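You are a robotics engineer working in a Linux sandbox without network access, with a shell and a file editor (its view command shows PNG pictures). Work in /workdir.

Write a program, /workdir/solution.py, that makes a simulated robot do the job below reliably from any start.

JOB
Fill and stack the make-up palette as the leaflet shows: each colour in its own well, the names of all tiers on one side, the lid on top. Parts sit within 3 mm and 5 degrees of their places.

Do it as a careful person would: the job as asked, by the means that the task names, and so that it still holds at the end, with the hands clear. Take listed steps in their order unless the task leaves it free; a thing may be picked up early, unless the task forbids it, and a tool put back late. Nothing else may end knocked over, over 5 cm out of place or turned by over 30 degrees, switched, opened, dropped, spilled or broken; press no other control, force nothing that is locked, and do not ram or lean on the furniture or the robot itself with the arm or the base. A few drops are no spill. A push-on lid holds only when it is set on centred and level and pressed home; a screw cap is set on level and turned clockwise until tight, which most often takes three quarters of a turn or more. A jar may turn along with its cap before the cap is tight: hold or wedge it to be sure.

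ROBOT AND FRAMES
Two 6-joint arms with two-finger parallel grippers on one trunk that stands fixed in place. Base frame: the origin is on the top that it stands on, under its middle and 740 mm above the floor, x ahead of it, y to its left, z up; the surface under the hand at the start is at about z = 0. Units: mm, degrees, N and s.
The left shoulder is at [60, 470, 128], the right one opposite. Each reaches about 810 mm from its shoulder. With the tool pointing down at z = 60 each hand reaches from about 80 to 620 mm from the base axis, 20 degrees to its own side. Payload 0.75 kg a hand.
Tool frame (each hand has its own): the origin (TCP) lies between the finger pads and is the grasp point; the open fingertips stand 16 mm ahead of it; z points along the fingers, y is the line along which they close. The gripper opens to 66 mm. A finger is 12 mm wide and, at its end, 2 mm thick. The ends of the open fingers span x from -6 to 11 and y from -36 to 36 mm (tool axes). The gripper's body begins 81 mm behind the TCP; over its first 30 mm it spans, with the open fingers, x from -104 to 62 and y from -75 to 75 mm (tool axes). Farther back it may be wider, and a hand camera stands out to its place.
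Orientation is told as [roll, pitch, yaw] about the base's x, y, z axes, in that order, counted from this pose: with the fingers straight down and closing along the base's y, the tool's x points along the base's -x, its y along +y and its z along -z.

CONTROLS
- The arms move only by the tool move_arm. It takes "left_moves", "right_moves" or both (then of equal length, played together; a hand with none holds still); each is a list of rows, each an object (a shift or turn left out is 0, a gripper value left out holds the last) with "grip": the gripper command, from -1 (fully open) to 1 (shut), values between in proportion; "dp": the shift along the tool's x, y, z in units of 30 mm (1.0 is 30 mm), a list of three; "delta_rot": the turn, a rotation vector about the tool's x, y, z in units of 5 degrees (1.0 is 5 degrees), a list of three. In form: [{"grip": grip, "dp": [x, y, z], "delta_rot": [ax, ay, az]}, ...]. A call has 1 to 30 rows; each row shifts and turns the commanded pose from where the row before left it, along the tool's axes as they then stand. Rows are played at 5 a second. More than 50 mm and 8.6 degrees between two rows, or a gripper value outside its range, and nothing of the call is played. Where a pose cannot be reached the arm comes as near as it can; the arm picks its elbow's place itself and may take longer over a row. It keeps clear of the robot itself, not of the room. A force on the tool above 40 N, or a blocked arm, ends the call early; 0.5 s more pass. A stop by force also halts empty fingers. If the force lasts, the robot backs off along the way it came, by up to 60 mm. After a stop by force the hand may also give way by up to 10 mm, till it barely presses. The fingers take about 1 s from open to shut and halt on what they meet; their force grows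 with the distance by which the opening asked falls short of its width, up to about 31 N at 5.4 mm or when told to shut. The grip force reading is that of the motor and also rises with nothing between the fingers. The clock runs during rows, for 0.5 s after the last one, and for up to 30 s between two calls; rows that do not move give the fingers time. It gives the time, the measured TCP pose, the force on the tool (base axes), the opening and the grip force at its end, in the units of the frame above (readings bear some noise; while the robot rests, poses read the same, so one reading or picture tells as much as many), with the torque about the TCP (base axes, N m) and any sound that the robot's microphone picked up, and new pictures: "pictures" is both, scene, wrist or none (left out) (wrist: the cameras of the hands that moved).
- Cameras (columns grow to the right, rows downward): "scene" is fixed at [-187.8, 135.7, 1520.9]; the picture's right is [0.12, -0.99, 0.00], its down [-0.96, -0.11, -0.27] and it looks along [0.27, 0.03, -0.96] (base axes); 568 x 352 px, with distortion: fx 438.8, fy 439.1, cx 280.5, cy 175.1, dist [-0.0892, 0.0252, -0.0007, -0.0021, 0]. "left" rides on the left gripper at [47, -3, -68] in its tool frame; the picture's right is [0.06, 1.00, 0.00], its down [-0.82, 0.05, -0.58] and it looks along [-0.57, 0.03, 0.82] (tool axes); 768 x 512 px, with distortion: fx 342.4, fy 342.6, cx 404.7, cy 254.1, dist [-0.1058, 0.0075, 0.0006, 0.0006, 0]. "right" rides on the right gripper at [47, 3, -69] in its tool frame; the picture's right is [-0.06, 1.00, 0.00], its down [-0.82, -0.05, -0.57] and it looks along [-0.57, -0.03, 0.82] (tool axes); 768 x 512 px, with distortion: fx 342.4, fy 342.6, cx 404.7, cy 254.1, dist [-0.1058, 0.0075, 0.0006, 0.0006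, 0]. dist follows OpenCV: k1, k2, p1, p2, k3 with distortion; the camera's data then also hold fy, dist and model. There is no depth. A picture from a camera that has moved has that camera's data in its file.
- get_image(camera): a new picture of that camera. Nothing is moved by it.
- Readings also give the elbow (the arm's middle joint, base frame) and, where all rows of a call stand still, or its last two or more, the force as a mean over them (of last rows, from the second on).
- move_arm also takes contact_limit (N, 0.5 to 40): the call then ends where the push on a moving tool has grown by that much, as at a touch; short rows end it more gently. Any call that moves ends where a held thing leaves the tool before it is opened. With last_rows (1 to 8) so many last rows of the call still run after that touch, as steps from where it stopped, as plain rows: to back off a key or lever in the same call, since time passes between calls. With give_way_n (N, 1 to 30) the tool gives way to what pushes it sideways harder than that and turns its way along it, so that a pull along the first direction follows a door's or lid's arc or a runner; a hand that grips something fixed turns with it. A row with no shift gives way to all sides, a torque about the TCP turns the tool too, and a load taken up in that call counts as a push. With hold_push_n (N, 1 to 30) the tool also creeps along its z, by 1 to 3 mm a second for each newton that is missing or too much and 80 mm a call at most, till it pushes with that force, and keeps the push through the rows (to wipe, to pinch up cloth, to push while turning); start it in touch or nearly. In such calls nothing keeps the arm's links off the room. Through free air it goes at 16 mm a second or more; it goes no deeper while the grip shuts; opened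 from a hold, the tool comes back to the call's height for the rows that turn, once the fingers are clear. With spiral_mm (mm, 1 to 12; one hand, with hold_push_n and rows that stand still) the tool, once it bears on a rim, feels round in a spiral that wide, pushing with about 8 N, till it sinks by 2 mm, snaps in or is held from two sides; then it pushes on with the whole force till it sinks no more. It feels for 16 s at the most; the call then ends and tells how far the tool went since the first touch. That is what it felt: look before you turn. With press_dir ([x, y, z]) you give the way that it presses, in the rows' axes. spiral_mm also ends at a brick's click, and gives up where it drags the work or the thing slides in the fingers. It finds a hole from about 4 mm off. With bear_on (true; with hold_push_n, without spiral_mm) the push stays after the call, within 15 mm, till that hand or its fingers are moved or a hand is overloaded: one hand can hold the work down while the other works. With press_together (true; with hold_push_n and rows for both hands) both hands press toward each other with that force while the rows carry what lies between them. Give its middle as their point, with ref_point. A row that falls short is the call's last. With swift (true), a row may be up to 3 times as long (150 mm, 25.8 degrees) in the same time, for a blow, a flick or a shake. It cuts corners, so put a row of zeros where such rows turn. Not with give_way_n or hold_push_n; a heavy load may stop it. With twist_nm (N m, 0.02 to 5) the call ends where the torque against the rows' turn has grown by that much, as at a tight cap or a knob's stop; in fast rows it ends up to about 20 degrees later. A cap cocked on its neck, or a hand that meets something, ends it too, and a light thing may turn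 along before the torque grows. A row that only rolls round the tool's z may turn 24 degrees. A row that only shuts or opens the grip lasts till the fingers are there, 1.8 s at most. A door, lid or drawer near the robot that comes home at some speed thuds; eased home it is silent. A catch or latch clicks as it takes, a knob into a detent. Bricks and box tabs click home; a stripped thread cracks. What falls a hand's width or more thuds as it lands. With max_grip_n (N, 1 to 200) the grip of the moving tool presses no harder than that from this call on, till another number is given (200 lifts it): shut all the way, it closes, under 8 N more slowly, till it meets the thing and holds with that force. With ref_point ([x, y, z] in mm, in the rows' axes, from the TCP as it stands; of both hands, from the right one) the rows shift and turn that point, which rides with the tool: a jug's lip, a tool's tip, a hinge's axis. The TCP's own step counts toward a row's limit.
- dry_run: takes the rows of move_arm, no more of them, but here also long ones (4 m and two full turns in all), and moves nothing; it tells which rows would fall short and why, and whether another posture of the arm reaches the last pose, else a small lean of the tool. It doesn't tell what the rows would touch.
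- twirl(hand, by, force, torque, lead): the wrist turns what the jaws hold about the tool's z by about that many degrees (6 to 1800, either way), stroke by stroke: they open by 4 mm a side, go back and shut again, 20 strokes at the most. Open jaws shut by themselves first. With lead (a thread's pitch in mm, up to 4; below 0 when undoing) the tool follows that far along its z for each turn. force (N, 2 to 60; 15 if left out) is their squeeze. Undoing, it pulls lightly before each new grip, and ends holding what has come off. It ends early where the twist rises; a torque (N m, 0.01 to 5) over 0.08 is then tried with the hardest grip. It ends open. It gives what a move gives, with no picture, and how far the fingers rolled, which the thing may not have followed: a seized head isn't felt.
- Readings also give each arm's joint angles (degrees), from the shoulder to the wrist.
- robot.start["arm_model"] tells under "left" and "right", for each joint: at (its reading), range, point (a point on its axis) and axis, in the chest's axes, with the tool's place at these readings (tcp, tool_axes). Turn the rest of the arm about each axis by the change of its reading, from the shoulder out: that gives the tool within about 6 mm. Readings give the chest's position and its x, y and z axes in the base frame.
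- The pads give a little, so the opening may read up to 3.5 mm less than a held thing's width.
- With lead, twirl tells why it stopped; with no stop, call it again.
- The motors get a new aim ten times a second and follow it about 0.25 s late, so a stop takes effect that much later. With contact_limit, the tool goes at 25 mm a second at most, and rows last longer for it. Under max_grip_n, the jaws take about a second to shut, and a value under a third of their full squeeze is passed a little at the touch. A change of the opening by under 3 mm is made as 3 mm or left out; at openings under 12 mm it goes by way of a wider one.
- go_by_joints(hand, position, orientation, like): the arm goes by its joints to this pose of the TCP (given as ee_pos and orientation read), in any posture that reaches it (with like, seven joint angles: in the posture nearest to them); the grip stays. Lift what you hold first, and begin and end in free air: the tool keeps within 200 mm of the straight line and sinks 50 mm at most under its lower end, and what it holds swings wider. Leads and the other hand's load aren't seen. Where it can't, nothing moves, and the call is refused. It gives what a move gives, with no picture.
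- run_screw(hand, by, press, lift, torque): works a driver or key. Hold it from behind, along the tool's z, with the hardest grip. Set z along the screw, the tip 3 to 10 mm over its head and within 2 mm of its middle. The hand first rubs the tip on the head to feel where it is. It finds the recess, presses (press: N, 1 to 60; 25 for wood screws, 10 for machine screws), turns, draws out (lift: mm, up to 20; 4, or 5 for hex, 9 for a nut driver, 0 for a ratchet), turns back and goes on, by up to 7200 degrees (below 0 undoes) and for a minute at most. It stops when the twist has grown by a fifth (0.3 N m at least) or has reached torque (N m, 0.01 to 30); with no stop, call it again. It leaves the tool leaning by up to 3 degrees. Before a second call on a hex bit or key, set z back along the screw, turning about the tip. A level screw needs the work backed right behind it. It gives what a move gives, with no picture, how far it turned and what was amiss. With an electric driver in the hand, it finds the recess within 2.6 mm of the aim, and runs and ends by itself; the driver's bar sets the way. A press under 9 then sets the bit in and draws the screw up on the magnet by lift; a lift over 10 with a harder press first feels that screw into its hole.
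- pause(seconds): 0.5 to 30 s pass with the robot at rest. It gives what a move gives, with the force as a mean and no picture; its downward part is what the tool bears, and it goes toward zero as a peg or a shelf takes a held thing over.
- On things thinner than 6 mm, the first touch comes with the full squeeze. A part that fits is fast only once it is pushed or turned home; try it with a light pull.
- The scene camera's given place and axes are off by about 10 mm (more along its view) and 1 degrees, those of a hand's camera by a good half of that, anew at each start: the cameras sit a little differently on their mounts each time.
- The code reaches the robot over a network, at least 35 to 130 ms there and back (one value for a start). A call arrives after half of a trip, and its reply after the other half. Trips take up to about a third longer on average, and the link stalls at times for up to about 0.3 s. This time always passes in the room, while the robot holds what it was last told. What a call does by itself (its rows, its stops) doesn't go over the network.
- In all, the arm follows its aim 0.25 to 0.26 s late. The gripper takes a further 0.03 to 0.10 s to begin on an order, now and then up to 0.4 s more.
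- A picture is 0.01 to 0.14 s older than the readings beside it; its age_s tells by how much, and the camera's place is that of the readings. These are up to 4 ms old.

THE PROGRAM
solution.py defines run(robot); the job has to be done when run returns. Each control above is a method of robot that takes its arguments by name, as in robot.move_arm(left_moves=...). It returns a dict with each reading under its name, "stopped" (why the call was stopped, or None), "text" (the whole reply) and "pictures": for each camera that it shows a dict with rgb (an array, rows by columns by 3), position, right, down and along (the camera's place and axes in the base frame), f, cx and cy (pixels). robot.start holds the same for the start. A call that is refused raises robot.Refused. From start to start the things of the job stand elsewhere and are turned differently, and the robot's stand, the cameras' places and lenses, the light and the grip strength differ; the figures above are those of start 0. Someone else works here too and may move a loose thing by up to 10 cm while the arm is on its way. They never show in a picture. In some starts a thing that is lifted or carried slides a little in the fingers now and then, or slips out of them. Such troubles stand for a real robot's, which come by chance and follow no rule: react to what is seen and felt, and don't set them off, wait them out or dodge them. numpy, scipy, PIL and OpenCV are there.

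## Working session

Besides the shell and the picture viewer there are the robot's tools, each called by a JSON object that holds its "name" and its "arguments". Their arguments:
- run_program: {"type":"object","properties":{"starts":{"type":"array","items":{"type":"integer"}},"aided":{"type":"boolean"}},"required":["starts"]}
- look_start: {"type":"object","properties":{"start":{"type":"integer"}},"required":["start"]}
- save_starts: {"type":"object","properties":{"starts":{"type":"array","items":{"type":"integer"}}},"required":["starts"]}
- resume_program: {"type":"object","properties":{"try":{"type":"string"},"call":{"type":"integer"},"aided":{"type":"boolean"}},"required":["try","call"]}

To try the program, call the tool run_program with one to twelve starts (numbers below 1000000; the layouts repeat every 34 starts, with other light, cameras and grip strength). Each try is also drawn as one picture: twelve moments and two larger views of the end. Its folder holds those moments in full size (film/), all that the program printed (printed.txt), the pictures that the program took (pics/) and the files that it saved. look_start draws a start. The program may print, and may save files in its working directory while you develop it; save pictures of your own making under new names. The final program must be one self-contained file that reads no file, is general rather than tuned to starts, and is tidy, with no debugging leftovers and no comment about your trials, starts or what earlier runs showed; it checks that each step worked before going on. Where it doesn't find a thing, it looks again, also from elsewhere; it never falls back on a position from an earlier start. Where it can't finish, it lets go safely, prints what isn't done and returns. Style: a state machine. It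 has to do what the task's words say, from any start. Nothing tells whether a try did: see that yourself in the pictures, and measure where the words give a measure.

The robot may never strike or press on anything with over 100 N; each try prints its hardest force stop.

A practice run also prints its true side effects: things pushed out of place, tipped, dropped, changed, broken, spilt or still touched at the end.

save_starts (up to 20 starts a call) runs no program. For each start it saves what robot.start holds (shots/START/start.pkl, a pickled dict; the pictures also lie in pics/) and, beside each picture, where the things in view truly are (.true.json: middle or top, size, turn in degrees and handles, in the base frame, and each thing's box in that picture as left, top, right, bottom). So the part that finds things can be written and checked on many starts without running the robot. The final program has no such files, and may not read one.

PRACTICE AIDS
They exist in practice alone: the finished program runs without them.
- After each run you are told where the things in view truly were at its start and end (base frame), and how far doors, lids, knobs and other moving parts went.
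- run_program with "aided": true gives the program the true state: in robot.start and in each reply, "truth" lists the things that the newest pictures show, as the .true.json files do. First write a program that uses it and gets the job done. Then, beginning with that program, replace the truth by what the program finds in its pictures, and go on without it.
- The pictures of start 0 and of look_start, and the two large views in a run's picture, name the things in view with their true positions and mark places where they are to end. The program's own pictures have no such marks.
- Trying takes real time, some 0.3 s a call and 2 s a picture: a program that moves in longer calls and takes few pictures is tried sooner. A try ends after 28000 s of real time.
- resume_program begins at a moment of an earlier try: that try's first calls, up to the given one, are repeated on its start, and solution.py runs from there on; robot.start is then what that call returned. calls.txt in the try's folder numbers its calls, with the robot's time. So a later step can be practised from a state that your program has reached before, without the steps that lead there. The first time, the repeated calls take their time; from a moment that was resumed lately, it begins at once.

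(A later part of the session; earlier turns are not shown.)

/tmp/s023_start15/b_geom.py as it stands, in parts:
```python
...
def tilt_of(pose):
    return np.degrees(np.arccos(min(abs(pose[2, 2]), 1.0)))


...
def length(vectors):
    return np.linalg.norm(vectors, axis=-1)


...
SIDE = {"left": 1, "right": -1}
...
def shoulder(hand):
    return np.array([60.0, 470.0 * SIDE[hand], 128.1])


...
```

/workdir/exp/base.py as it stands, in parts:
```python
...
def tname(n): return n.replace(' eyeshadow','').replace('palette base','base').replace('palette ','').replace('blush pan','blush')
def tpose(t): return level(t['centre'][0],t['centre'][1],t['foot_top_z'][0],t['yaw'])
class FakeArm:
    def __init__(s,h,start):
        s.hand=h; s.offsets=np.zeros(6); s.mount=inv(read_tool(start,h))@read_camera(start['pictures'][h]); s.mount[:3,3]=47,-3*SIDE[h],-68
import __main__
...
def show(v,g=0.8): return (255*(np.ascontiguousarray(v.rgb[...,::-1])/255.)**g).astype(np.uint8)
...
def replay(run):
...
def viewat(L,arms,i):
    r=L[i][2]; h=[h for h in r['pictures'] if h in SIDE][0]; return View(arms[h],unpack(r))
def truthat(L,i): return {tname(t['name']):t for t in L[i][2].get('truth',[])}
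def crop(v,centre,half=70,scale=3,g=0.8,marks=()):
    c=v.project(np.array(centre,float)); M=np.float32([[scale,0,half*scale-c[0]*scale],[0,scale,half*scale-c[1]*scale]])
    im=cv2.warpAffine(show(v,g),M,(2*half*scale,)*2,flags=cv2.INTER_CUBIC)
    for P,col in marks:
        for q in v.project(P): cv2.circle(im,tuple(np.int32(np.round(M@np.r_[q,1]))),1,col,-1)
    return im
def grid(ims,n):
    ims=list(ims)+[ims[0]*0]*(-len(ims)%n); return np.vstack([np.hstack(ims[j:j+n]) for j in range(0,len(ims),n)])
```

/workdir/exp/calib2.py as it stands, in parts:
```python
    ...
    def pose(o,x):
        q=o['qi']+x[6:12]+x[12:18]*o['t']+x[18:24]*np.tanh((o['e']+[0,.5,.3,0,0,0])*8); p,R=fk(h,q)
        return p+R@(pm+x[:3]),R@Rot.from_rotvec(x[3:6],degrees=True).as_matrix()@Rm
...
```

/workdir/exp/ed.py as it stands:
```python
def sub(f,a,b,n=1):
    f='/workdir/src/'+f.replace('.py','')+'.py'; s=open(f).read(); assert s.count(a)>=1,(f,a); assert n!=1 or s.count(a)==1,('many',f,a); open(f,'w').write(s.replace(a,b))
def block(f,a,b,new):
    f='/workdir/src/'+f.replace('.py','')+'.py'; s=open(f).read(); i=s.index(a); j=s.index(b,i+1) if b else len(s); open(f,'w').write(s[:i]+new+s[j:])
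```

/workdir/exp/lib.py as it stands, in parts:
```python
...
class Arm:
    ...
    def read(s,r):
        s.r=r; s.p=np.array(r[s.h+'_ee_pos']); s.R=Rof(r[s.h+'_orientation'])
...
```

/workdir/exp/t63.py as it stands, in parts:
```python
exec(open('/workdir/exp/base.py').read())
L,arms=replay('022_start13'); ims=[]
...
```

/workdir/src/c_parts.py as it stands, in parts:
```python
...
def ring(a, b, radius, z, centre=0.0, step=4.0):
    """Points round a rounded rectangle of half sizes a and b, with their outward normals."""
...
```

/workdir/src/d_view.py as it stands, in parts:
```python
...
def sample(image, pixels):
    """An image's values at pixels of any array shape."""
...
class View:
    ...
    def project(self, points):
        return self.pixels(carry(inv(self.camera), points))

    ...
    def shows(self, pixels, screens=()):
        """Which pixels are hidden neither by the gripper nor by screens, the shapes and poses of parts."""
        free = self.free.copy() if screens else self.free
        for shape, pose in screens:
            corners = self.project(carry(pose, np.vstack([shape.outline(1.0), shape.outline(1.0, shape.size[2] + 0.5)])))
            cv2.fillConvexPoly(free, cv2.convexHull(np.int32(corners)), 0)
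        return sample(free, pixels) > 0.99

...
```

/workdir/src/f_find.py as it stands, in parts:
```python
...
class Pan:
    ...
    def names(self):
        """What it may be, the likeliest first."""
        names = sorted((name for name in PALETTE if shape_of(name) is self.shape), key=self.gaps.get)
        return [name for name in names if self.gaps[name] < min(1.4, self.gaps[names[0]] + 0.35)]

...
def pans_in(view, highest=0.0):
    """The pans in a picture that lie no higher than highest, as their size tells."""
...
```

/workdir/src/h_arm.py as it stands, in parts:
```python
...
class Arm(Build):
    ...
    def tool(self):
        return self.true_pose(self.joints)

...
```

View /workdir/v/a.png

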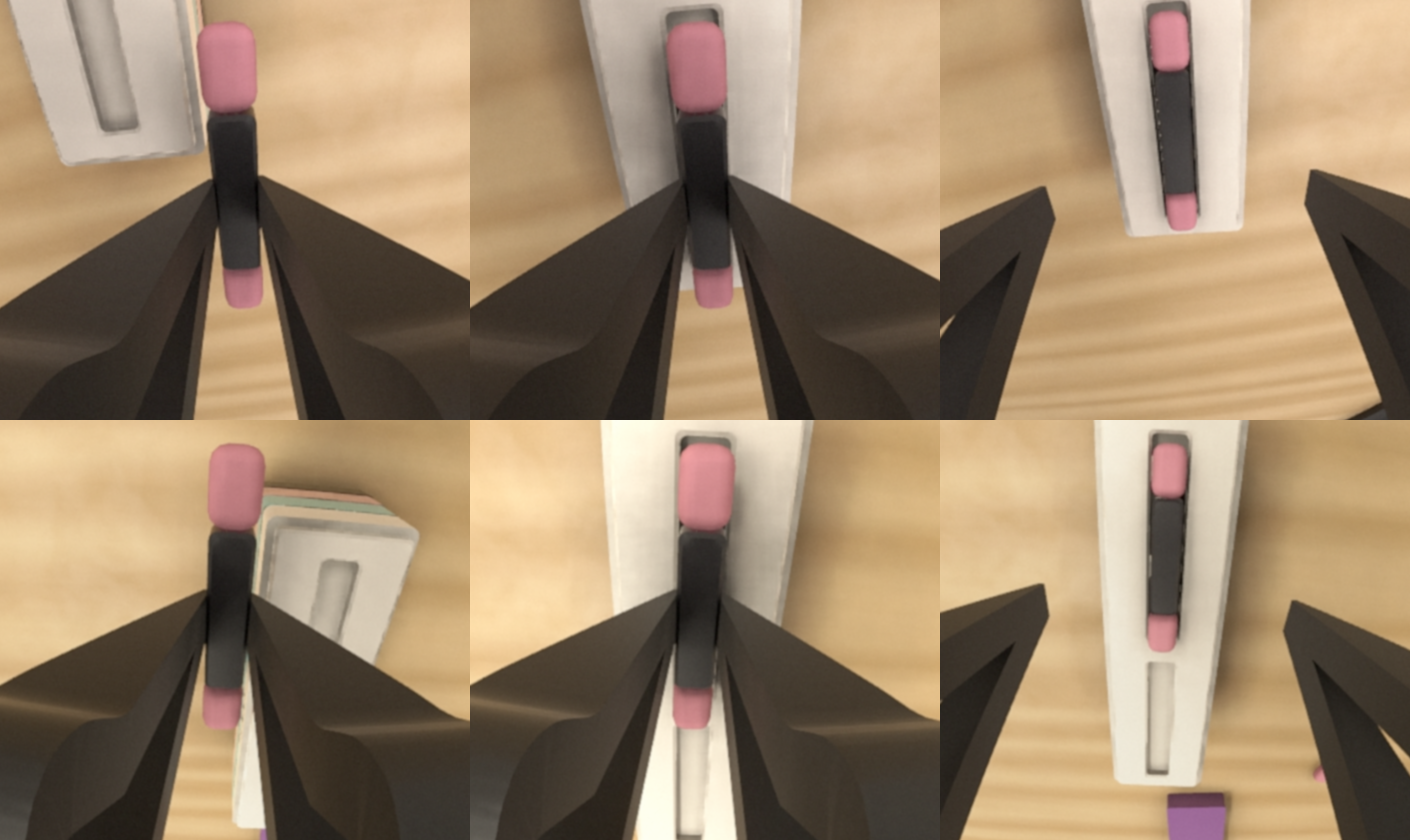

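```bash
cd /workdir && cat > /tmp/c.py <<'E'
exec(open('/workdir/exp/base.py').read())
L,arms=replay('023_start17'); C=[]
for i,(n,k,r) in enumerate(L[1:45],1):
    if r.get('pictures'):
        v=viewat(L,arms,i); P=np.array([[83,12,5.],[0,0,20],[0,0,80]])
        if v.shows(v.project(P)).all(): C.append((length(v.camera[:3,3]-P[0]),i,v))
C.sort(key=lambda c:c[0]); ims=[]
for d,i,v in C[:4]:
    ims.append(crop(v,[30,0,20],90,2,0.5,[(ring(r,r,r,z,step=6.)[0],c) for r,z,c in ((60,0,(0,255,0)),(40,25,(0,0,255)),(40,80,(255,0,0)))]))
cv2.imwrite('/workdir/v/a.png',grid(ims,4))
E
timeout 500 python3 /tmp/c.py
```

```text
Traceback (most recent call last):
  File "/tmp/c.py", line 10, in <module>
    cv2.imwrite('/workdir/v/a.png',grid(ims,4))
                                   ~~~~^^^^^^^
  File "<string>", line 83, in grid
IndexError: list index out of range
```

View /workdir/v/a.png

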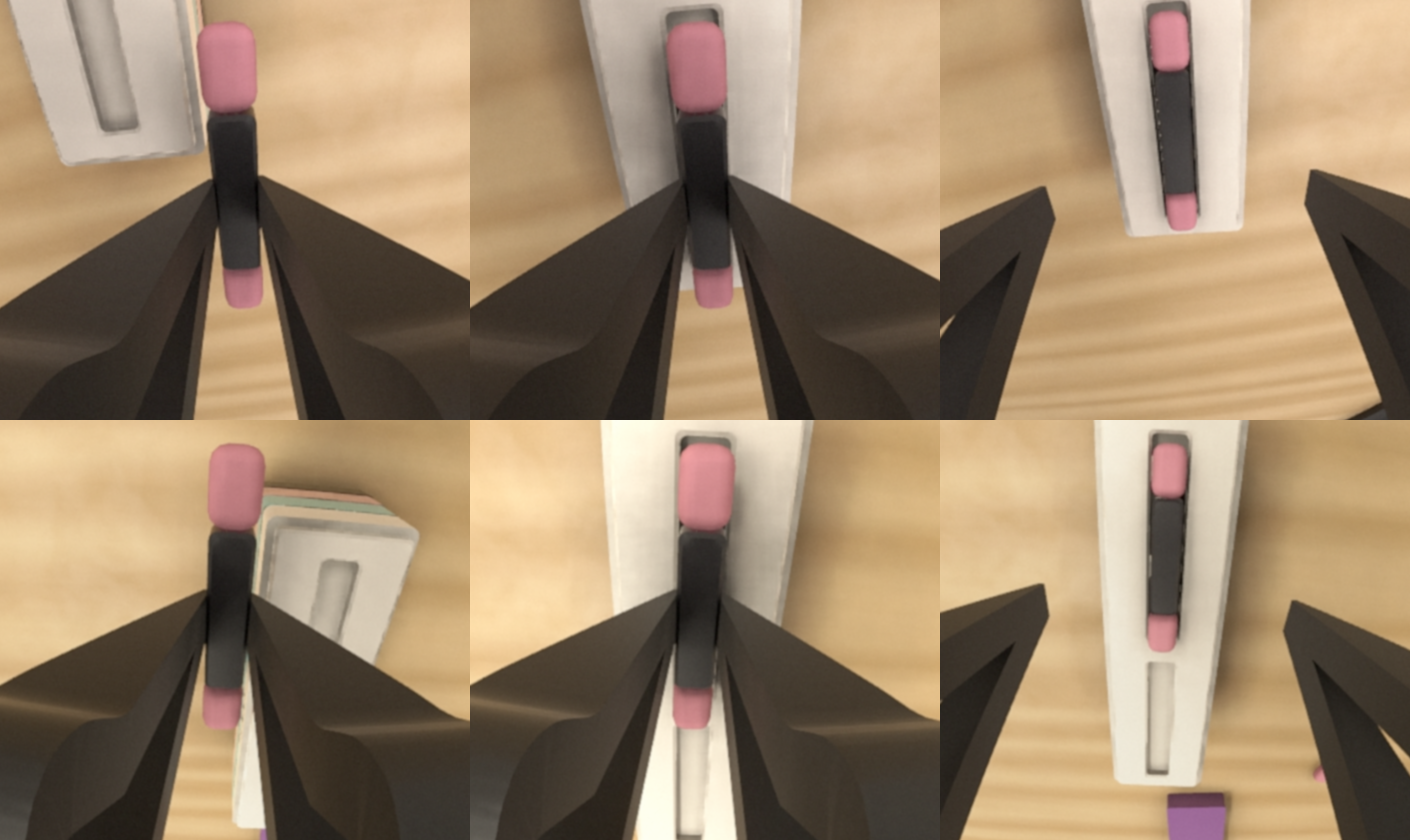

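```bash
cd /workdir && sed -i 's/if v.shows(v.project(P)).all():/if v.shows(v.project(P[:1])).all():/; s/crop(v,\[30,0,20\],90,2/crop(v,[40,0,10],100,2/' /tmp/c.py && timeout 500 python3 /tmp/c.py
```

```text
(no output)
```

View /workdir/v/a.png

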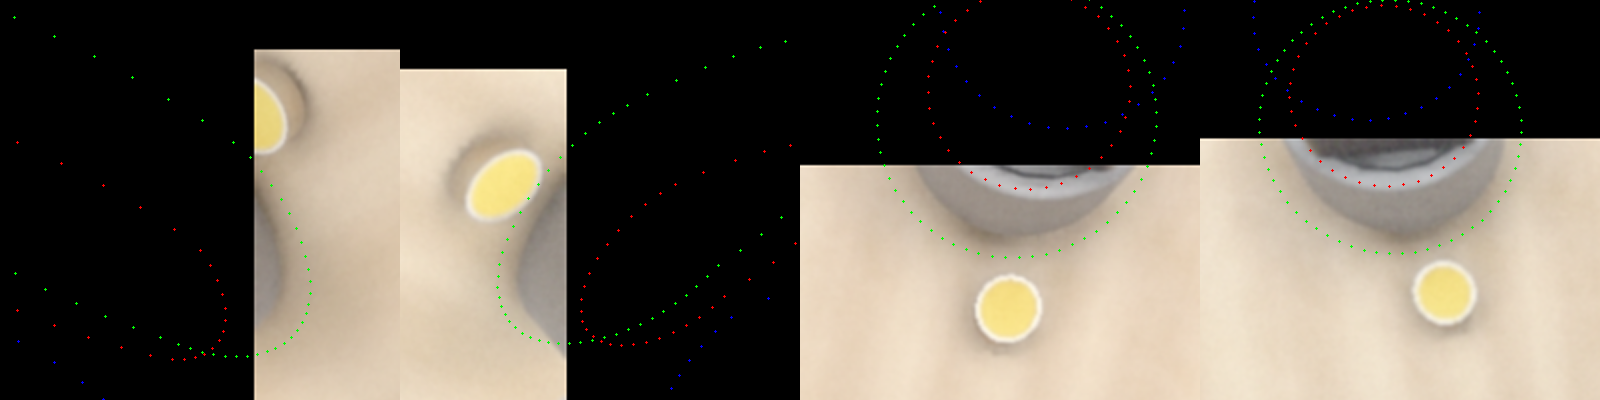

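```bash
cd /workdir && python3 - <<'E'
import sys; sys.path.insert(0,'/workdir/exp')
from ed import *
block('i_table','''        gaps = [sample(''','''    def may_hold''','''        posts = [((0, 0), 54, 40)] + [(shoulder(hand)[:2], 105, 78) for hand in SIDE]
        gaps = [length(points[..., :2] - centre) - np.maximum(foot - 0.3 * points[..., 2], shaft) for centre, foot, shaft in posts]
        return np.min([sample(self.open_space, np.clip(cells, 0, last)), *gaps], 0)

''')
E
./mk.sh; rm -rf v/src_024; cp -r src v/src_024; sed -n '/def from_fixtures/,/def from_part/p' src/i_table.py
```

```text
    def from_fixtures(self, points):
        """How far points are from the leaflet and the other things at the back, and from the robot's pole and feet."""
        cells = (points[..., :2] - self.LEAN * points[..., 2:] * [1, 0] - self.corner) / Map.CELL
        last = np.array(self.open_space.shape[::-1]) - 1
        posts = [((0, 0), 54, 40)] + [(shoulder(hand)[:2], 105, 78) for hand in SIDE]
        gaps = [length(points[..., :2] - centre) - np.maximum(foot - 0.3 * points[..., 2], shaft) for centre, foot, shaft in posts]
        return np.min([sample(self.open_space, np.clip(cells, 0, last)), *gaps], 0)

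    def may_hold(self, pose):
        """Whether a part could lie here: off the fixtures and within an arm's reach."""
        reach = min(length(pose[:2, 3] - shoulder(hand)[:2]) for hand in SIDE)
        return self.from_fixtures(pose[:3, 3]) > 0 and reach < 730 and pose[0, 3] < self.front + 120

    def from_part(self, points, name):
```

{"name": "run_program", "arguments": {"starts": [17,21,22,23,24,25], "aided": true}}

```text
start 17: the program ran to its end; ended at 498 s after 159 calls; force stops 0; side effects: none; picture: runs/024_start17/film.png
truly, at the start (base frame, mm): palette base middle [276.0, 88.0, 11.0], turned -172.0 degrees; pink blush pan middle [513.0, 385.0, 5.0], turned 81.0 degrees; beige blush pan middle [450.0, 209.0, 5.0], turned -134.0 degrees; orange blush pan middle [508.0, 285.0, 5.0], turned 110.0 degrees; pink palette tier middle [264.0, 394.0, 11.0], turned -101.0 degrees; cream eyeshadow pan middle [85.0, 349.0, 6.0], turned -61.0 degrees; yellow eyeshadow pan middle [82.0, 12.0, 6.0], turned 74.0 degrees; orange eyeshadow pan middle [512.0, 174.0, 6.0], turned -39.0 degrees; red eyeshadow pan middle [564.0, -192.0, 6.0], turned -57.0 degrees; brown eyeshadow pan middle [285.0, 215.0, 6.0], turned 14.0 degrees; teal palette tier middle [401.0, 439.0, 11.0], turned -83.0 degrees; silver eyeshadow pan middle [454.0, 58.0, 6.0], turned -26.0 degrees; green eyeshadow pan middle [372.0, 300.0, 6.0], turned -150.0 degrees; blue eyeshadow pan middle [180.0, 267.0, 6.0], turned 63.0 degrees; purple eyeshadow pan middle [357.0, 225.0, 6.0], turned 68.0 degrees; black eyeshadow pan middle [223.0, 188.0, 6.0], turned 58.0 degrees
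truly, at the end (base frame, mm): palette base middle [276.0, 88.0, 11.0], turned -172.0 degrees; pink palette tier middle [276.0, 88.0, 27.0], turned -172.0 degrees; cream eyeshadow pan middle [349.0, 98.0, 38.0], turned -158.0 degrees; yellow eyeshadow pan middle [307.0, 108.0, 43.0], turned -103.0 degrees; orange eyeshadow pan middle [512.0, 174.0, 6.0], turned -39.0 degrees; red eyeshadow pan middle [564.0, -192.0, 6.0], turned -57.0 degrees; brown eyeshadow pan middle [285.0, 215.0, 6.0], turned 14.0 degrees; teal palette tier middle [401.0, 439.0, 11.0], turned -83.0 degrees; silver eyeshadow pan middle [454.0, 58.0, 6.0], turned -26.0 degrees; green eyeshadow pan middle [372.0, 300.0, 6.0], turned -150.0 degrees; blue eyeshadow pan middle [180.0, 267.0, 6.0], turned 63.0 degrees; purple eyeshadow pan middle [357.0, 225.0, 6.0], turned 68.0 degrees; black eyeshadow pan middle [223.0, 188.0, 6.0], turned 58.0 degrees; white palette tier middle [183.0, -210.0, 11.0], turned -110.0 degrees; eyeshadow applicator middle [462.0, -36.0, 5.0], turned 154.0 degrees; eyeshadow applicator middle [538.0, -139.0, 5.0], turned 3.0 degrees
calls 159 real 479
yellow pan [call 158]
Not in place: yellow pan, orange pan, red pan, brown pan, teal tier, silver pan, green pan, blue pan, purple pan, black pan, white tier, first applicator, second applicator, lid

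start 21: the program ran to its end; ended at 857 s after 323 calls; force stops 0; side effects: none; picture: runs/024_start21/film.png
truly, at the start (base frame, mm): palette base middle [256.0, 77.0, 11.0], turned -87.0 degrees; pink blush pan middle [451.0, 388.0, 5.0], turned 141.0 degrees; beige blush pan middle [433.0, 243.0, 5.0], turned 179.0 degrees; orange blush pan middle [88.0, 283.0, 5.0], turned 89.0 degrees; pink palette tier middle [225.0, 402.0, 11.0], turned -87.0 degrees; cream eyeshadow pan middle [378.0, -34.0, 6.0], turned 55.0 degrees; yellow eyeshadow pan middle [336.0, 94.0, 6.0], turned -137.0 degrees; orange eyeshadow pan middle [374.0, 483.0, 6.0], turned -90.0 degrees; red eyeshadow pan middle [397.0, 161.0, 6.0], turned -174.0 degrees; brown eyeshadow pan middle [180.0, 20.0, 6.0], turned 84.0 degrees; teal palette tier middle [305.0, 360.0, 11.0], turned -90.0 degrees; silver eyeshadow pan middle [446.0, -50.0, 6.0], turned -27.0 degrees; green eyeshadow pan middle [397.0, 302.0, 6.0], turned 98.0 degrees; blue eyeshadow pan middle [345.0, 171.0, 6.0], turned 49.0 degrees; purple eyeshadow pan middle [157.0, 178.0, 6.0], turned 97.0 degrees; black eyeshadow pan middle [128.0, 115.0, 6.0], turned -109.0 degrees
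truly, at the end (base frame, mm): palette base middle [258.0, 77.0, 11.0], turned -89.0 degrees; pink palette tier middle [257.0, 78.0, 27.0], turned -89.0 degrees; teal palette tier middle [257.0, 78.0, 43.0], turned -89.0 degrees; white palette tier middle [257.0, 78.0, 59.0], turned -89.0 degrees; eyeshadow applicator middle [257.0, 31.0, 69.0], turned -89.0 degrees; eyeshadow applicator middle [255.0, 125.0, 69.0], turned -89.0 degrees; palette lid middle [257.0, 78.0, 72.0], turned 91.0 degrees; face tissues box middle [650.0, -480.0, 60.0], turned -81.0 degrees; pen pot middle [650.0, 680.0, 50.0], turned -99.0 degrees
calls 323 real 783
 [-0.8, -2.5, 6.2]
RELEASE lid [call 319]
CHECK lid [call 321]
  check [ 0.37 -1.12 -0.62] tilt 0.4 high 0.1 q 0.86 TRUE?
CHOOSE lid [call 322]
FINISH lid [call 322]
The palette is filled and closed.

start 22: the program ran to its end; ended at 1050 s after 388 calls; force stops 0; side effects: none; picture: runs/024_start22/film.png
truly, at the start (base frame, mm): palette base middle [257.0, 172.0, 11.0], turned 13.0 degrees; pink blush pan middle [347.0, 35.0, 5.0], turned -27.0 degrees; beige blush pan middle [402.0, 157.0, 5.0], turned -174.0 degrees; orange blush pan middle [433.0, 220.0, 5.0], turned 11.0 degrees; pink palette tier middle [228.0, 409.0, 11.0], turned -97.0 degrees; cream eyeshadow pan middle [471.0, 72.0, 6.0], turned -84.0 degrees; yellow eyeshadow pan middle [504.0, -80.0, 6.0], turned -121.0 degrees; orange eyeshadow pan middle [441.0, 294.0, 6.0], turned -174.0 degrees; red eyeshadow pan middle [267.0, 25.0, 6.0], turned -163.0 degrees; brown eyeshadow pan middle [447.0, 421.0, 6.0], turned -50.0 degrees; teal palette tier middle [355.0, 345.0, 11.0], turned -91.0 degrees; silver eyeshadow pan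 middle [252.0, -208.0, 6.0], turned 121.0 degrees; green eyeshadow pan middle [554.0, 369.0, 6.0], turned -54.0 degrees; blue eyeshadow pan middle [513.0, 241.0, 6.0], turned 164.0 degrees; purple eyeshadow pan middle [151.0, 271.0, 6.0], turned 171.0 degrees; black eyeshadow pan middle [81.0, -96.0, 6.0], turned -28.0 degrees
truly, at the end (base frame, mm): palette base middle [257.0, 172.0, 11.0], turned 13.0 degrees; pink palette tier middle [258.0, 171.0, 27.0], turned 13.0 degrees; teal palette tier middle [258.0, 171.0, 43.0], turned 13.0 degrees; white palette tier middle [259.0, 170.0, 59.0], turned 13.0 degrees; palette lid middle [259.0, 170.0, 72.0], turned -167.0 degrees; face tissues box middle [700.0, -480.0, 60.0], turned -81.0 degrees
calls 388 real 917
 F [1.4, 0.3, 6.2]
RELEASE lid [call 384]
CHECK lid [call 386]
  check [ 0.49 -0.11  0.06] tilt 0.6 high 1.1 q 0.86 TRUE?
CHOOSE lid [call 387]
FINISH lid [call 387]
The palette is filled and closed.

start 23: the program ran to its end; ended at 1274 s after 465 calls; force stops 0; side effects: none; picture: runs/024_start23/film.png
truly, at the start (base frame, mm): palette base middle [332.0, 48.0, 11.0], turned 102.0 degrees; pink blush pan middle [224.0, -27.0, 5.0], turned -105.0 degrees; beige blush pan middle [515.0, 317.0, 5.0], turned 14.0 degrees; orange blush pan middle [432.0, 443.0, 5.0], turned -12.0 degrees; pink palette tier middle [138.0, 286.0, 11.0], turned 173.0 degrees; cream eyeshadow pan middle [222.0, 39.0, 6.0], turned -85.0 degrees; yellow eyeshadow pan middle [527.0, 83.0, 6.0], turned -105.0 degrees; orange eyeshadow pan middle [497.0, 393.0, 6.0], turned 97.0 degrees; red eyeshadow pan middle [207.0, 125.0, 6.0], turned 57.0 degrees; brown eyeshadow pan middle [116.0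, 69.0, 6.0], turned 167.0 degrees; teal palette tier middle [355.0, 353.0, 11.0], turned -86.0 degrees; silver eyeshadow pan middle [63.0, -94.0, 6.0], turned -33.0 degrees; green eyeshadow pan middle [256.0, 423.0, 6.0], turned 123.0 degrees; blue eyeshadow pan middle [430.0, 325.0, 6.0], turned -101.0 degrees; purple eyeshadow pan middle [435.0, 281.0, 6.0], turned -90.0 degrees; black eyeshadow pan middle [464.0, 232.0, 6.0], turned -132.0 degrees
truly, at the end (base frame, mm): palette base middle [332.0, 48.0, 11.0], turned 102.0 degrees; pink palette tier middle [332.0, 48.0, 27.0], turned 102.0 degrees; teal palette tier middle [332.0, 49.0, 43.0], turned 102.0 degrees; silver eyeshadow pan middle [348.0, -22.0, 54.0], turned 114.0 degrees; green eyeshadow pan middle [340.0, 13.0, 54.0], turned 34.0 degrees; blue eyeshadow pan middle [332.0, 49.0, 54.0], turned -145.0 degrees; purple eyeshadow pan middle [324.0, 84.0, 54.0], turned 44.0 degrees; black eyeshadow pan middle [316.0, 121.0, 54.0], turned 13.0 degrees; white palette tier middle [215.0, -325.0, 11.0], turned 94.0 degrees; eyeshadow applicator middle [529.0, -150.0, 5.0], turned 74.0 degrees; eyeshadow applicator middle [488.0, 138.0, 5.0], turned 169.0 degrees; palette lid middle [395.0, -212.0, 8.0], turned -102.0 degrees; face tissues box middle [700.0, -530.0, 60.0], turned -81.0 degrees
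calls 465 real 1099

SEARCH teal tier [call 462]
  found teal tier [336.87  50.49  32.02] 102.7
CHOOSE teal tier [call 464]
FINISH white tier [call 464]
Not in place: white tier, first applicator, second applicator, lid

start 24: the program ran to its end; ended at 477 s after 159 calls; force stops 0; side effects: none; picture: runs/024_start24/film.png
truly, at the start (base frame, mm): palette base middle [203.0, 74.0, 11.0], turned 179.0 degrees; pink blush pan middle [497.0, -79.0, 5.0], turned -75.0 degrees; beige blush pan middle [577.0, 273.0, 5.0], turned -81.0 degrees; orange blush pan middle [490.0, 55.0, 5.0], turned -51.0 degrees; pink palette tier middle [104.0, 223.0, 11.0], turned 52.0 degrees; cream eyeshadow pan middle [291.0, -149.0, 6.0], turned 97.0 degrees; yellow eyeshadow pan middle [435.0, -239.0, 6.0], turned 58.0 degrees; orange eyeshadow pan middle [501.0, 146.0, 6.0], turned -4.0 degrees; red eyeshadow pan middle [426.0, -91.0, 6.0], turned 81.0 degrees; brown eyeshadow pan middle [314.0, -65.0, 6.0], turned -1.0 degrees; teal palette tier middle [401.0, 238.0, 11.0], turned -75.0 degrees; silver eyeshadow pan middle [612.0, -285.0, 6.0], turned 117.0 degrees; green eyeshadow pan middle [527.0, 220.0, 6.0], turned -5.0 degrees; blue eyeshadow pan middle [392.0, 37.0, 6.0], turned 71.0 degrees; purple eyeshadow pan middle [525.0, 342.0, 6.0], turned 2.0 degrees; black eyeshadow pan middle [196.0, -134.0, 6.0], turned -112.0 degrees
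truly, at the end (base frame, mm): palette base middle [203.0, 74.0, 11.0], turned 179.0 degrees; pink palette tier middle [204.0, 74.0, 27.0], turned 179.0 degrees; cream eyeshadow pan middle [276.0, 73.0, 38.0], turned -82.0 degrees; yellow eyeshadow pan middle [240.0, 74.0, 38.0], turned -57.0 degrees; orange eyeshadow pan middle [501.0, 146.0, 6.0], turned -4.0 degrees; red eyeshadow pan middle [370.0, -140.0, 6.0], turned 83.0 degrees; brown eyeshadow pan middle [314.0, -65.0, 6.0], turned -1.0 degrees; teal palette tier middle [401.0, 238.0, 11.0], turned -75.0 degrees; silver eyeshadow pan middle [612.0, -285.0, 6.0], turned 117.0 degrees; green eyeshadow pan middle [527.0, 220.0, 6.0], turned -5.0 degrees; blue eyeshadow pan middle [392.0, 37.0, 6.0], turned 71.0 degrees; purple eyeshadow pan middle [525.0, 342.0, 6.0], turned 2.0 degrees; black eyeshadow pan middle [196.0, -134.0, 6.0], turned -112.0 degrees; white palette tier middle [96.0, -164.0, 11.0], turned 81.0 degrees; eyeshadow applicator middle [371.0, -486.0, 5.0], turned 100.0 degrees; eyeshadow applicator middle [517.0, -277.0, 5.0], turned -91.0 degrees
calls 159 real 461
yellow pan [call 158]
Not in place: yellow pan, orange pan, red pan, brown pan, teal tier, silver pan, green pan, blue pan, purple pan, black pan, white tier, first applicator, second applicator, lid

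start 25: the program ran to its end; ended at 849 s after 312 calls; force stops 0; side effects: none; picture: runs/024_start25/film.png
truly, at the start (base frame, mm): palette base middle [226.0, -33.0, 11.0], turned 28.0 degrees; pink blush pan middle [466.0, -284.0, 5.0], turned -55.0 degrees; beige blush pan middle [518.0, 23.0, 5.0], turned 95.0 degrees; orange blush pan middle [532.0, 142.0, 5.0], turned 87.0 degrees; pink palette tier middle [81.0, 182.0, 11.0], turned -43.0 degrees; cream eyeshadow pan middle [448.0, 285.0, 6.0], turned -152.0 degrees; yellow eyeshadow pan middle [429.0, -139.0, 6.0], turned -103.0 degrees; orange eyeshadow pan middle [400.0, 20.0, 6.0], turned 48.0 degrees; red eyeshadow pan middle [490.0, -223.0, 6.0], turned 87.0 degrees; brown eyeshadow pan middle [470.0, 192.0, 6.0], turned 107.0 degrees; teal palette tier middle [315.0, 196.0, 11.0], turned -108.0 degrees; silver eyeshadow pan middle [516.0, -378.0, 6.0], turned -19.0 degrees; green eyeshadow pan middle [412.0, 92.0, 6.0], turned -65.0 degrees; blue eyeshadow pan middle [169.0, -145.0, 6.0], turned 53.0 degrees; purple eyeshadow pan middle [410.0, 210.0, 6.0], turned 58.0 degrees; black eyeshadow pan middle [235.0, -181.0, 6.0], turned 155.0 degrees
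truly, at the end (base frame, mm): palette base middle [226.0, -33.0, 11.0], turned 28.0 degrees; pink palette tier middle [227.0, -33.0, 27.0], turned 28.0 degrees; teal palette tier middle [227.0, -33.0, 43.0], turned 28.0 degrees; green eyeshadow pan middle [195.0, -50.0, 54.0], turned -137.0 degrees; blue eyeshadow pan middle [227.0, -33.0, 54.0], turned 156.0 degrees; purple eyeshadow pan middle [260.0, -16.0, 54.0], turned -96.0 degrees; white palette tier middle [227.0, -33.0, 59.0], turned 28.0 degrees; eyeshadow applicator middle [186.0, -56.0, 69.0], turned 28.0 degrees; palette lid middle [228.0, -33.0, 72.0], turned 28.0 degrees; pen pot middle [700.0, 530.0, 50.0], turned -99.0 degrees
calls 312 real 766
4.6 F [1.1, 0.8, 8.3]
RELEASE lid [call 308]
CHECK lid [call 310]
  check [1.01 1.03 0.28] tilt 0.6 high 1.4 q 0.86 TRUE?
CHOOSE lid [call 311]
FINISH lid [call 311]
The palette is filled and closed.
```

```bash
cd /workdir && python3 exp/sumry.py 024 | cut -c1-150 | awk '!s[substr($0,index($0," ")+14)]++ || /^024/' | head -70; for s in 17 24; do grep -n -A14 "^CHECK yellow" runs/024_start$s/out.txt | cut -c1-150 | head -24; done
```

```text
024_start17 calls 158 relays 0
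   ~pink blush@47 held [ 0.41  0.   -3.51] [-0.09 -2.62 -0.02] slid 4.6 q 0.78 opening 29.4
   GRASP@73 orange blush: the fingers did not get it
   APPROACH@79 orange blush: the orange blush is not where it was
   ALIGN@139 yellow pan: a move ended early (stopped in row 30 (left hand): the held thing left the tool; the commanded pos
   RECOVER@140 yellow pan: the yellow pan is not where it was
   PREPARE@144 yellow pan: it cannot be gripped where it is thought to be
   FINISH@158 Not in place: yellow pan, orange pan, red pan, brown pan, teal tier, silver pan, green pan, blue pan, purple p
024_start21 calls 322 relays 1
   ~beige blush@62 held [ 0.1  -0.07 -3.  ] [-0.04 -0.6   0.08] slid 3.3 q 0.75 opening 29.4
   GRASP@181 silver pan: the fingers did not get it
   ~white tier@275 held [ 0.05 -0.04 -4.25] [ 0.01 -0.21  0.07] slid 4.6 q 0.64 opening 53.5
   FINISH@322 The palette is filled and closed.
024_start22 calls 387 relays 4
   GRASP@268 black pan: the fingers did not get it
024_start23 calls 464 relays 0
   ALIGN@271 white tier: the teal tier is not where it was
   FINISH@464 Not in place: white tier, first applicator, second applicator, lid
024_start24 calls 158 relays 0
   INSPECT@67 beige blush: the fingers are not at the right height
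   ~yellow pan@136 held [-0.29  0.01 -3.83] [-0.01  0.34 -0.  ] slid 3.9 q 0.75 opening 25.8
   ~yellow pan@137 STOPPED 139 stopped in row 4 (right hand): the held thing left the too
   LOWER@137 yellow pan: a move ended early (stopped in row 4 (right hand): the held thing left the tool; the commanded pos
024_start25 calls 311 relays 0
   !second applicator@297 check [-1.19 -0.49  0.15] tilt 1.1 high 0.9 q 0.77 TRUE [-94.4   0.3   0. ] yaw -0 tilt 0
at grasp 103 xy [0.67 1.38 2.24] z [-1.52 -0.55  0.18  0.99  6.16]
gripped 102 xy [0.5  1.17 5.43] z [-6.13 -0.73  0.13  0.83  3.23]
down 106 xy [0.52 1.09 1.75] z [-1.03 -0.14  0.43  1.69  3.19]
stages [ 0 85 16  5] slid [3.9 4.6 4.6]
```

```bash
cd /workdir && sed -n '/GRASP yellow/,$p' runs/024_start17/out.txt | cut -c1-150 | head -22; echo ......; sed -n '/GRASP yellow/,$p' runs/024_start24/out.txt | cut -c1-150 | head -28; echo .....; sed -n '/ALIGN white/,$p' runs/024_start23/out.txt | cut -c1-170 | head -22
```

```text
GRASP yellow pan [call 135]
  sight yellow pan [82.82 14.04 -0.58] 18.5 moved [ 0.02 -0.26 -0.14] tilt 0.0 q 1.0 True
  at grasp [-0.06  1.26 -0.02]
  gripped 25.8 [0.02 0.06 0.48] [-0.06  0.13  0.23] q 0.69 tips 4.0
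INSPECT yellow pan [call 138]
LIFT yellow pan [call 138]
ALIGN yellow pan [call 139]
  stands [2.3 3.3 3.3 0.7 3.1 3.2 2.  4.1 4.4 4.1 7.8 9.6]
  STOPPED 140 stopped in row 30 (left hand): the held thing left the tool; the commanded pose is now the measured one
yellow pan: a move ended early (stopped in row 30 (left hand): the held thing left the tool; the commanded pose is now the measured one)
RECOVER yellow pan [call 140]
  opening 0.0
yellow pan: the yellow pan is not where it was
CHOOSE yellow pan [call 142]
SEARCH yellow pan [call 142]
  found yellow pan [334.35 111.95   0.  ] 147.0
CHOOSE yellow pan [call 143]
PREPARE yellow pan [call 144]
  plan left turn 0 30 pitch 0 cost inf spot False
yellow pan: it cannot be gripped where it is thought to be
CHOOSE yellow pan [call 144]
SEARCH yellow pan [call 144]
......
GRASP yellow pan [call 132]
  sight yellow pan [ 443.31 -234.23   -0.67] 149.9 moved [ 0.46  0.13 -0.15] tilt 0.0 q 1.0 True
  at grasp [ 1.62 -0.39 -0.12]
  gripped 26.0 [ 2.57 -0.05  0.59] [ 0.08 -0.12  0.01] q 0.72 tips 4.2
INSPECT yellow pan [call 135]
LIFT yellow pan [call 135]
ALIGN yellow pan [call 136]
  stands [inf 4.9 inf 0.9 2.4 2.9 2.1 2.9 2.8 3.4 4.5 4. ]
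  held [-0.29  0.01 -3.83] [-0.01  0.34 -0.  ] slid 3.9 q 0.75 opening 25.8
  sight pink tier [209.62  75.38  15.38] 179.9 moved [-0.48  0.32  0.47] tilt 0.0 q 0.63 True
LOWER yellow pan [call 137]
  STOPPED 139 stopped in row 4 (right hand): the held thing left the tool; the commanded pose is now the measured one
yellow pan: a move ended early (stopped in row 4 (right hand): the held thing left the tool; the commanded pose is now the measured one)
RECOVER yellow pan [call 139]
  opening 0.0
yellow pan: the yellow pan is not where it was
CHOOSE yellow pan [call 141]
SEARCH yellow pan [call 141]
  found yellow pan [269.59  75.78   0.  ] 92.5
CHOOSE yellow pan [call 143]
PREPARE yellow pan [call 144]
  plan left turn 0 0 pitch 0 cost inf spot False
yellow pan: it cannot be gripped where it is thought to be
CHOOSE yellow pan [call 144]
SEARCH yellow pan [call 144]
  found yellow pan [264.56  75.51   0.  ] 93.2
CHOOSE yellow pan [call 145]
PREPARE yellow pan [call 146]
.....
ALIGN white tier [call 271]
  stands [41.7 27.3 28.9 40.2 14.9  inf  inf 20.2  inf  inf  inf  inf]
  sight teal tier [336.11  50.12  32.  ] 102.6 moved [0.   0.   0.17] tilt 0.0 q 0.0 False
  sight teal tier [336.11  50.12  32.  ] 102.6 moved [0.   0.   0.17] tilt 0.0 q 0.0 False
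  sight teal tier [336.11  50.12  32.  ] 102.6 moved [0.   0.   0.17] tilt 0.0 q 0.0 False
white tier: the teal tier is not where it was
PUT_BACK white tier [call 274]
LIFT white tier [call 275]
LOWER white tier [call 277]
  at 11 miss 1.57 [-0.47  1.21 12.02]
  down [-0.53  0.52 -0.04] tips 4.2 F [0.9, -2.2, 13.1]
RELEASE white tier [call 280]
CHOOSE white tier [call 282]
SEARCH teal tier [call 282]
  found teal tier [336.77  50.14  32.  ] 102.8
CHOOSE teal tier [call 284]
MAKE_ROOM white tier [call 285]
PREPARE white tier [call 285]
  plan right turn 180 0 pitch 10 cost 1.8 spot False
APPROACH white tier [call 285]
  sight white tier [ 228.03 -331.01   -0.06] 93.4 moved [ 0.39  0.38 -0.52] tilt 0.0 q 0.74 True
GRASP white tier [call 287]
```

```bash
cd /workdir && cat > /tmp/c.py <<'E'
exec(open('/workdir/exp/base.py').read())
import re
log=lambda *a:None
ims=[]
L,arms=replay('024_start23')
for i in (272,273,274): v=viewat(L,arms,i); ims.append(cv2.resize(show(v,0.8),None,fx=.65,fy=.65)); print(i,v.tool[:3,3],v.arm.hand)
for run,i in (('024_start17',143),('024_start24',142),('024_start24',143)):
    L,arms=replay(run); v=viewat(L,arms,i); ims.append(cv2.resize(show(v,0.8),None,fx=.65,fy=.65))
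    T=truthat(L,i)
    for p in pans_in(v,60): print(run,i,p.names(),p.pose[:3,3],round(tilt_of(p.pose)),'dist',round(length(v.camera[:3,3]-p.pose[:3,3])),T.get(p.names()[0],{}).get('foot_top_z'))
cv2.imwrite('/workdir/v/a.png',grid(ims,3))
E
timeout 500 python3 /tmp/c.py; grep -h -A4 "^ALIGN .*\(tier\|lid\)" runs/02[34]*/out.txt | grep "stands\|sight" | sed 's/moved.*tilt//' | cut -c1-100 | awk '/stands/{printf "\n%s",$0;next}{printf " q%s",$(NF-1)}' | sort -u | head -40
```

```text
272 [280.53  30.1   98.22] right
273 [270.84  69.89  97.86] right
274 [289.26 -16.18  98.93] right
024_start17 143 ['blue pan'] [182.31 288.35 -22.51] 1 dist 316 [0.0, 11.0]
024_start17 143 ['cream pan'] [364.6   99.33  15.1 ] 2 dist 277 [32.0, 43.0]
024_start17 143 ['silver pan'] [492.94  54.6  -30.49] 5 dist 403 [0.0, 11.0]
024_start17 143 ['black pan'] [225.85 191.13  -2.79] 1 dist 253 [0.0, 11.0]
024_start17 143 ['brown pan'] [293.38 223.8  -12.08] 1 dist 293 [0.0, 11.0]
024_start17 143 ['yellow pan'] [322.19 110.47  17.53] 0 dist 251 [37.0, 48.0]
024_start17 143 ['orange pan'] [596.85 194.06 -54.17] 3 dist 508 [0.0, 11.0]

  stands [ inf  inf 45.4 40.  33.8 32.2 41.3 34.7  6.7 42.7  6.1  6.1] q0.86
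  stands [ inf  inf 49.  40.  36.3 32.  41.3 34.8  6.9 42.7  6.5  6.2] q0.75
  stands [ inf 21.5  inf 40.1 11.7  inf 41.3  6.   7.6 42.7  6.7 12.6] q0.59
  stands [ inf 43.1  inf 40.  25.6 39.5 41.3 15.1 42.4 42.7  6.3  6. ] q0.73
  stands [ inf 43.6  inf 40.  31.4  inf 41.3 34.3 42.4 42.7  6.2  5.9] q0.85
  stands [41.7 21.  43.8 40.1 13.4  inf  inf 20.2  inf  inf  inf  inf] q0.0 q0.0 q0.0
  stands [41.7 21.2 30.  40.4 13.6  inf  inf 20.4  inf  inf  inf  inf] q0.0 q0.0 q0.0
  stands [41.7 27.3 28.9 40.2 14.9  inf  inf 20.2  inf  inf  inf  inf] q0.0 q0.0 q0.0
  stands [41.7 27.3 29.1 40.2 13.4  inf  inf 20.2  inf  inf  inf  inf] q0.0 q0.0 q0.0
  stands [41.7 27.3 29.1 40.2 14.9  inf  inf 20.2  inf  inf  inf  inf] q0.0 q0.0 q0.0
  stands [41.7 27.3 29.2 40.2 13.4  inf  inf 20.2  inf  inf  inf  inf] q0.0 q0.0 q0.0
  stands [41.7 27.3 44.  40.2 13.4  inf  inf 20.2  inf  inf  inf  inf] q0.0 q0.0 q0.0
  stands [41.7 27.4 29.3 40.3 14.9  inf  inf 23.   inf  inf  inf  inf] q0.0 q0.0 q0.0
  stands [41.7 27.4 29.6 40.3 13.5  inf  inf 20.3  inf  inf  inf  inf] q0.0 q0.0 q0.0
  stands [41.7 30.5 42.6 40.3 19.4 21.3  inf 12.   inf  inf  inf  inf] q0.77
  stands [41.7 42.6 42.6 40.  15.8 15.1 41.3  6.8  5.9 42.7  7.8  6.4] q0.81
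  stands [41.7 42.6 42.6 40.  24.3 24.3 41.3  6.6 27.7 42.7  6.8  6.7] q0.75
  stands [41.7 42.6 42.6 40.  24.4 24.4 41.3  6.  27.8 42.7  6.5  6.5] q0.78
  stands [41.7 42.6 42.6 40.  24.4 24.4 41.3  6.6 27.8 42.7  6.8  6.8] q0.76
  stands [41.7 42.6 42.6 40.  24.4 30.5 41.3  6.7 33.5 42.7  6.9  6.8] q0.78
  stands [41.7 42.6 42.6 40.  24.6 30.5 41.3  7.8 33.3 42.7  7.   6.2] q0.85
  stands [41.7 42.6 42.6 40.  24.6 30.6 41.3  6.8 33.3 42.7  7.   6.4] q0.84
  stands [41.7 42.6 42.6 40.  24.7 24.2 41.3  6.5 33.4 42.7  6.7  6. ] q0.84
  stands [41.7 42.6 42.6 40.  24.7 24.7 41.3 10.5 28.  42.7  6.2  6.4] q0.71
  stands [41.7 42.6 42.6 40.  24.7 30.6 41.3  6.7 27.7 42.7  7.   6.4] q0.65
  stands [41.7 42.6 42.6 40.  24.8 24.7 41.3 16.2 28.  42.7  6.7  6.9] q0.76
  stands [41.7 42.6 42.6 40.  24.8 24.8 41.3 13.8 28.1 42.7  6.9  6.9] q0.82
  stands [41.7 42.6 42.6 40.  24.9 24.1 41.3  6.5 23.7 42.7  7.2  6. ] q0.63
  stands [41.7 42.6 42.6 40.  24.9 24.1 41.3  6.7 27.5 42.7  7.1  6. ] q0.84
  stands [41.7 42.6 42.6 40.  24.9 24.2 41.3  6.7 27.5 42.7  7.4  6. ] q0.77
  stands [41.7 42.6 42.6 40.  24.9 24.9 41.3  8.5 24.3 42.7  7.   7. ] q0.71
  stands [41.7 42.6 42.6 40.  25.2 24.5 41.3  6.9 27.8 42.7  7.3  6.2] q0.83
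  stands [41.7 42.6 42.6 40.  25.2 31.1 41.3  6.2 28.2 42.7  7.2  6.4] q0.79
  stands [41.7 42.6 42.6 40.  25.2 31.1 41.3  6.3 15.5 42.7  7.2  6.5] q0.79
  stands [41.7 42.6 42.6 40.  30.1 30.2 41.3 27.4  8.  42.7  6.5  6.9] q0.82
  stands [41.7 42.6 42.6 40.  30.2 24.1 41.3 27.5  6.5 42.7  5.9  6.6] q0.85
  stands [41.7 42.6 42.7 40.  22.7 24.1 41.3 23.9 28.  58.4  inf 10.5] q0.79
  stands [41.7 42.6 42.7 40.  23.7 20.6 41.3 27.1 10.2 42.7  5.8 13.7] q0.72
  stands [41.7 42.6 44.1 40.  24.8 30.8 41.3  6.8 27.8 42.7  7.1  6.4] q0.75Traceback (most recent call last):
  File "/tmp/c.py", line 8, in <module>
    L,arms=replay(run); v=viewat(L,arms,i); ims.append(cv2.resize(show(v,0.8),None,fx=.65,fy=.65))
                          ~~~~~~^^^^^^^^^^
  File "<string>", line 74, in viewat
IndexError: list index out of range
```

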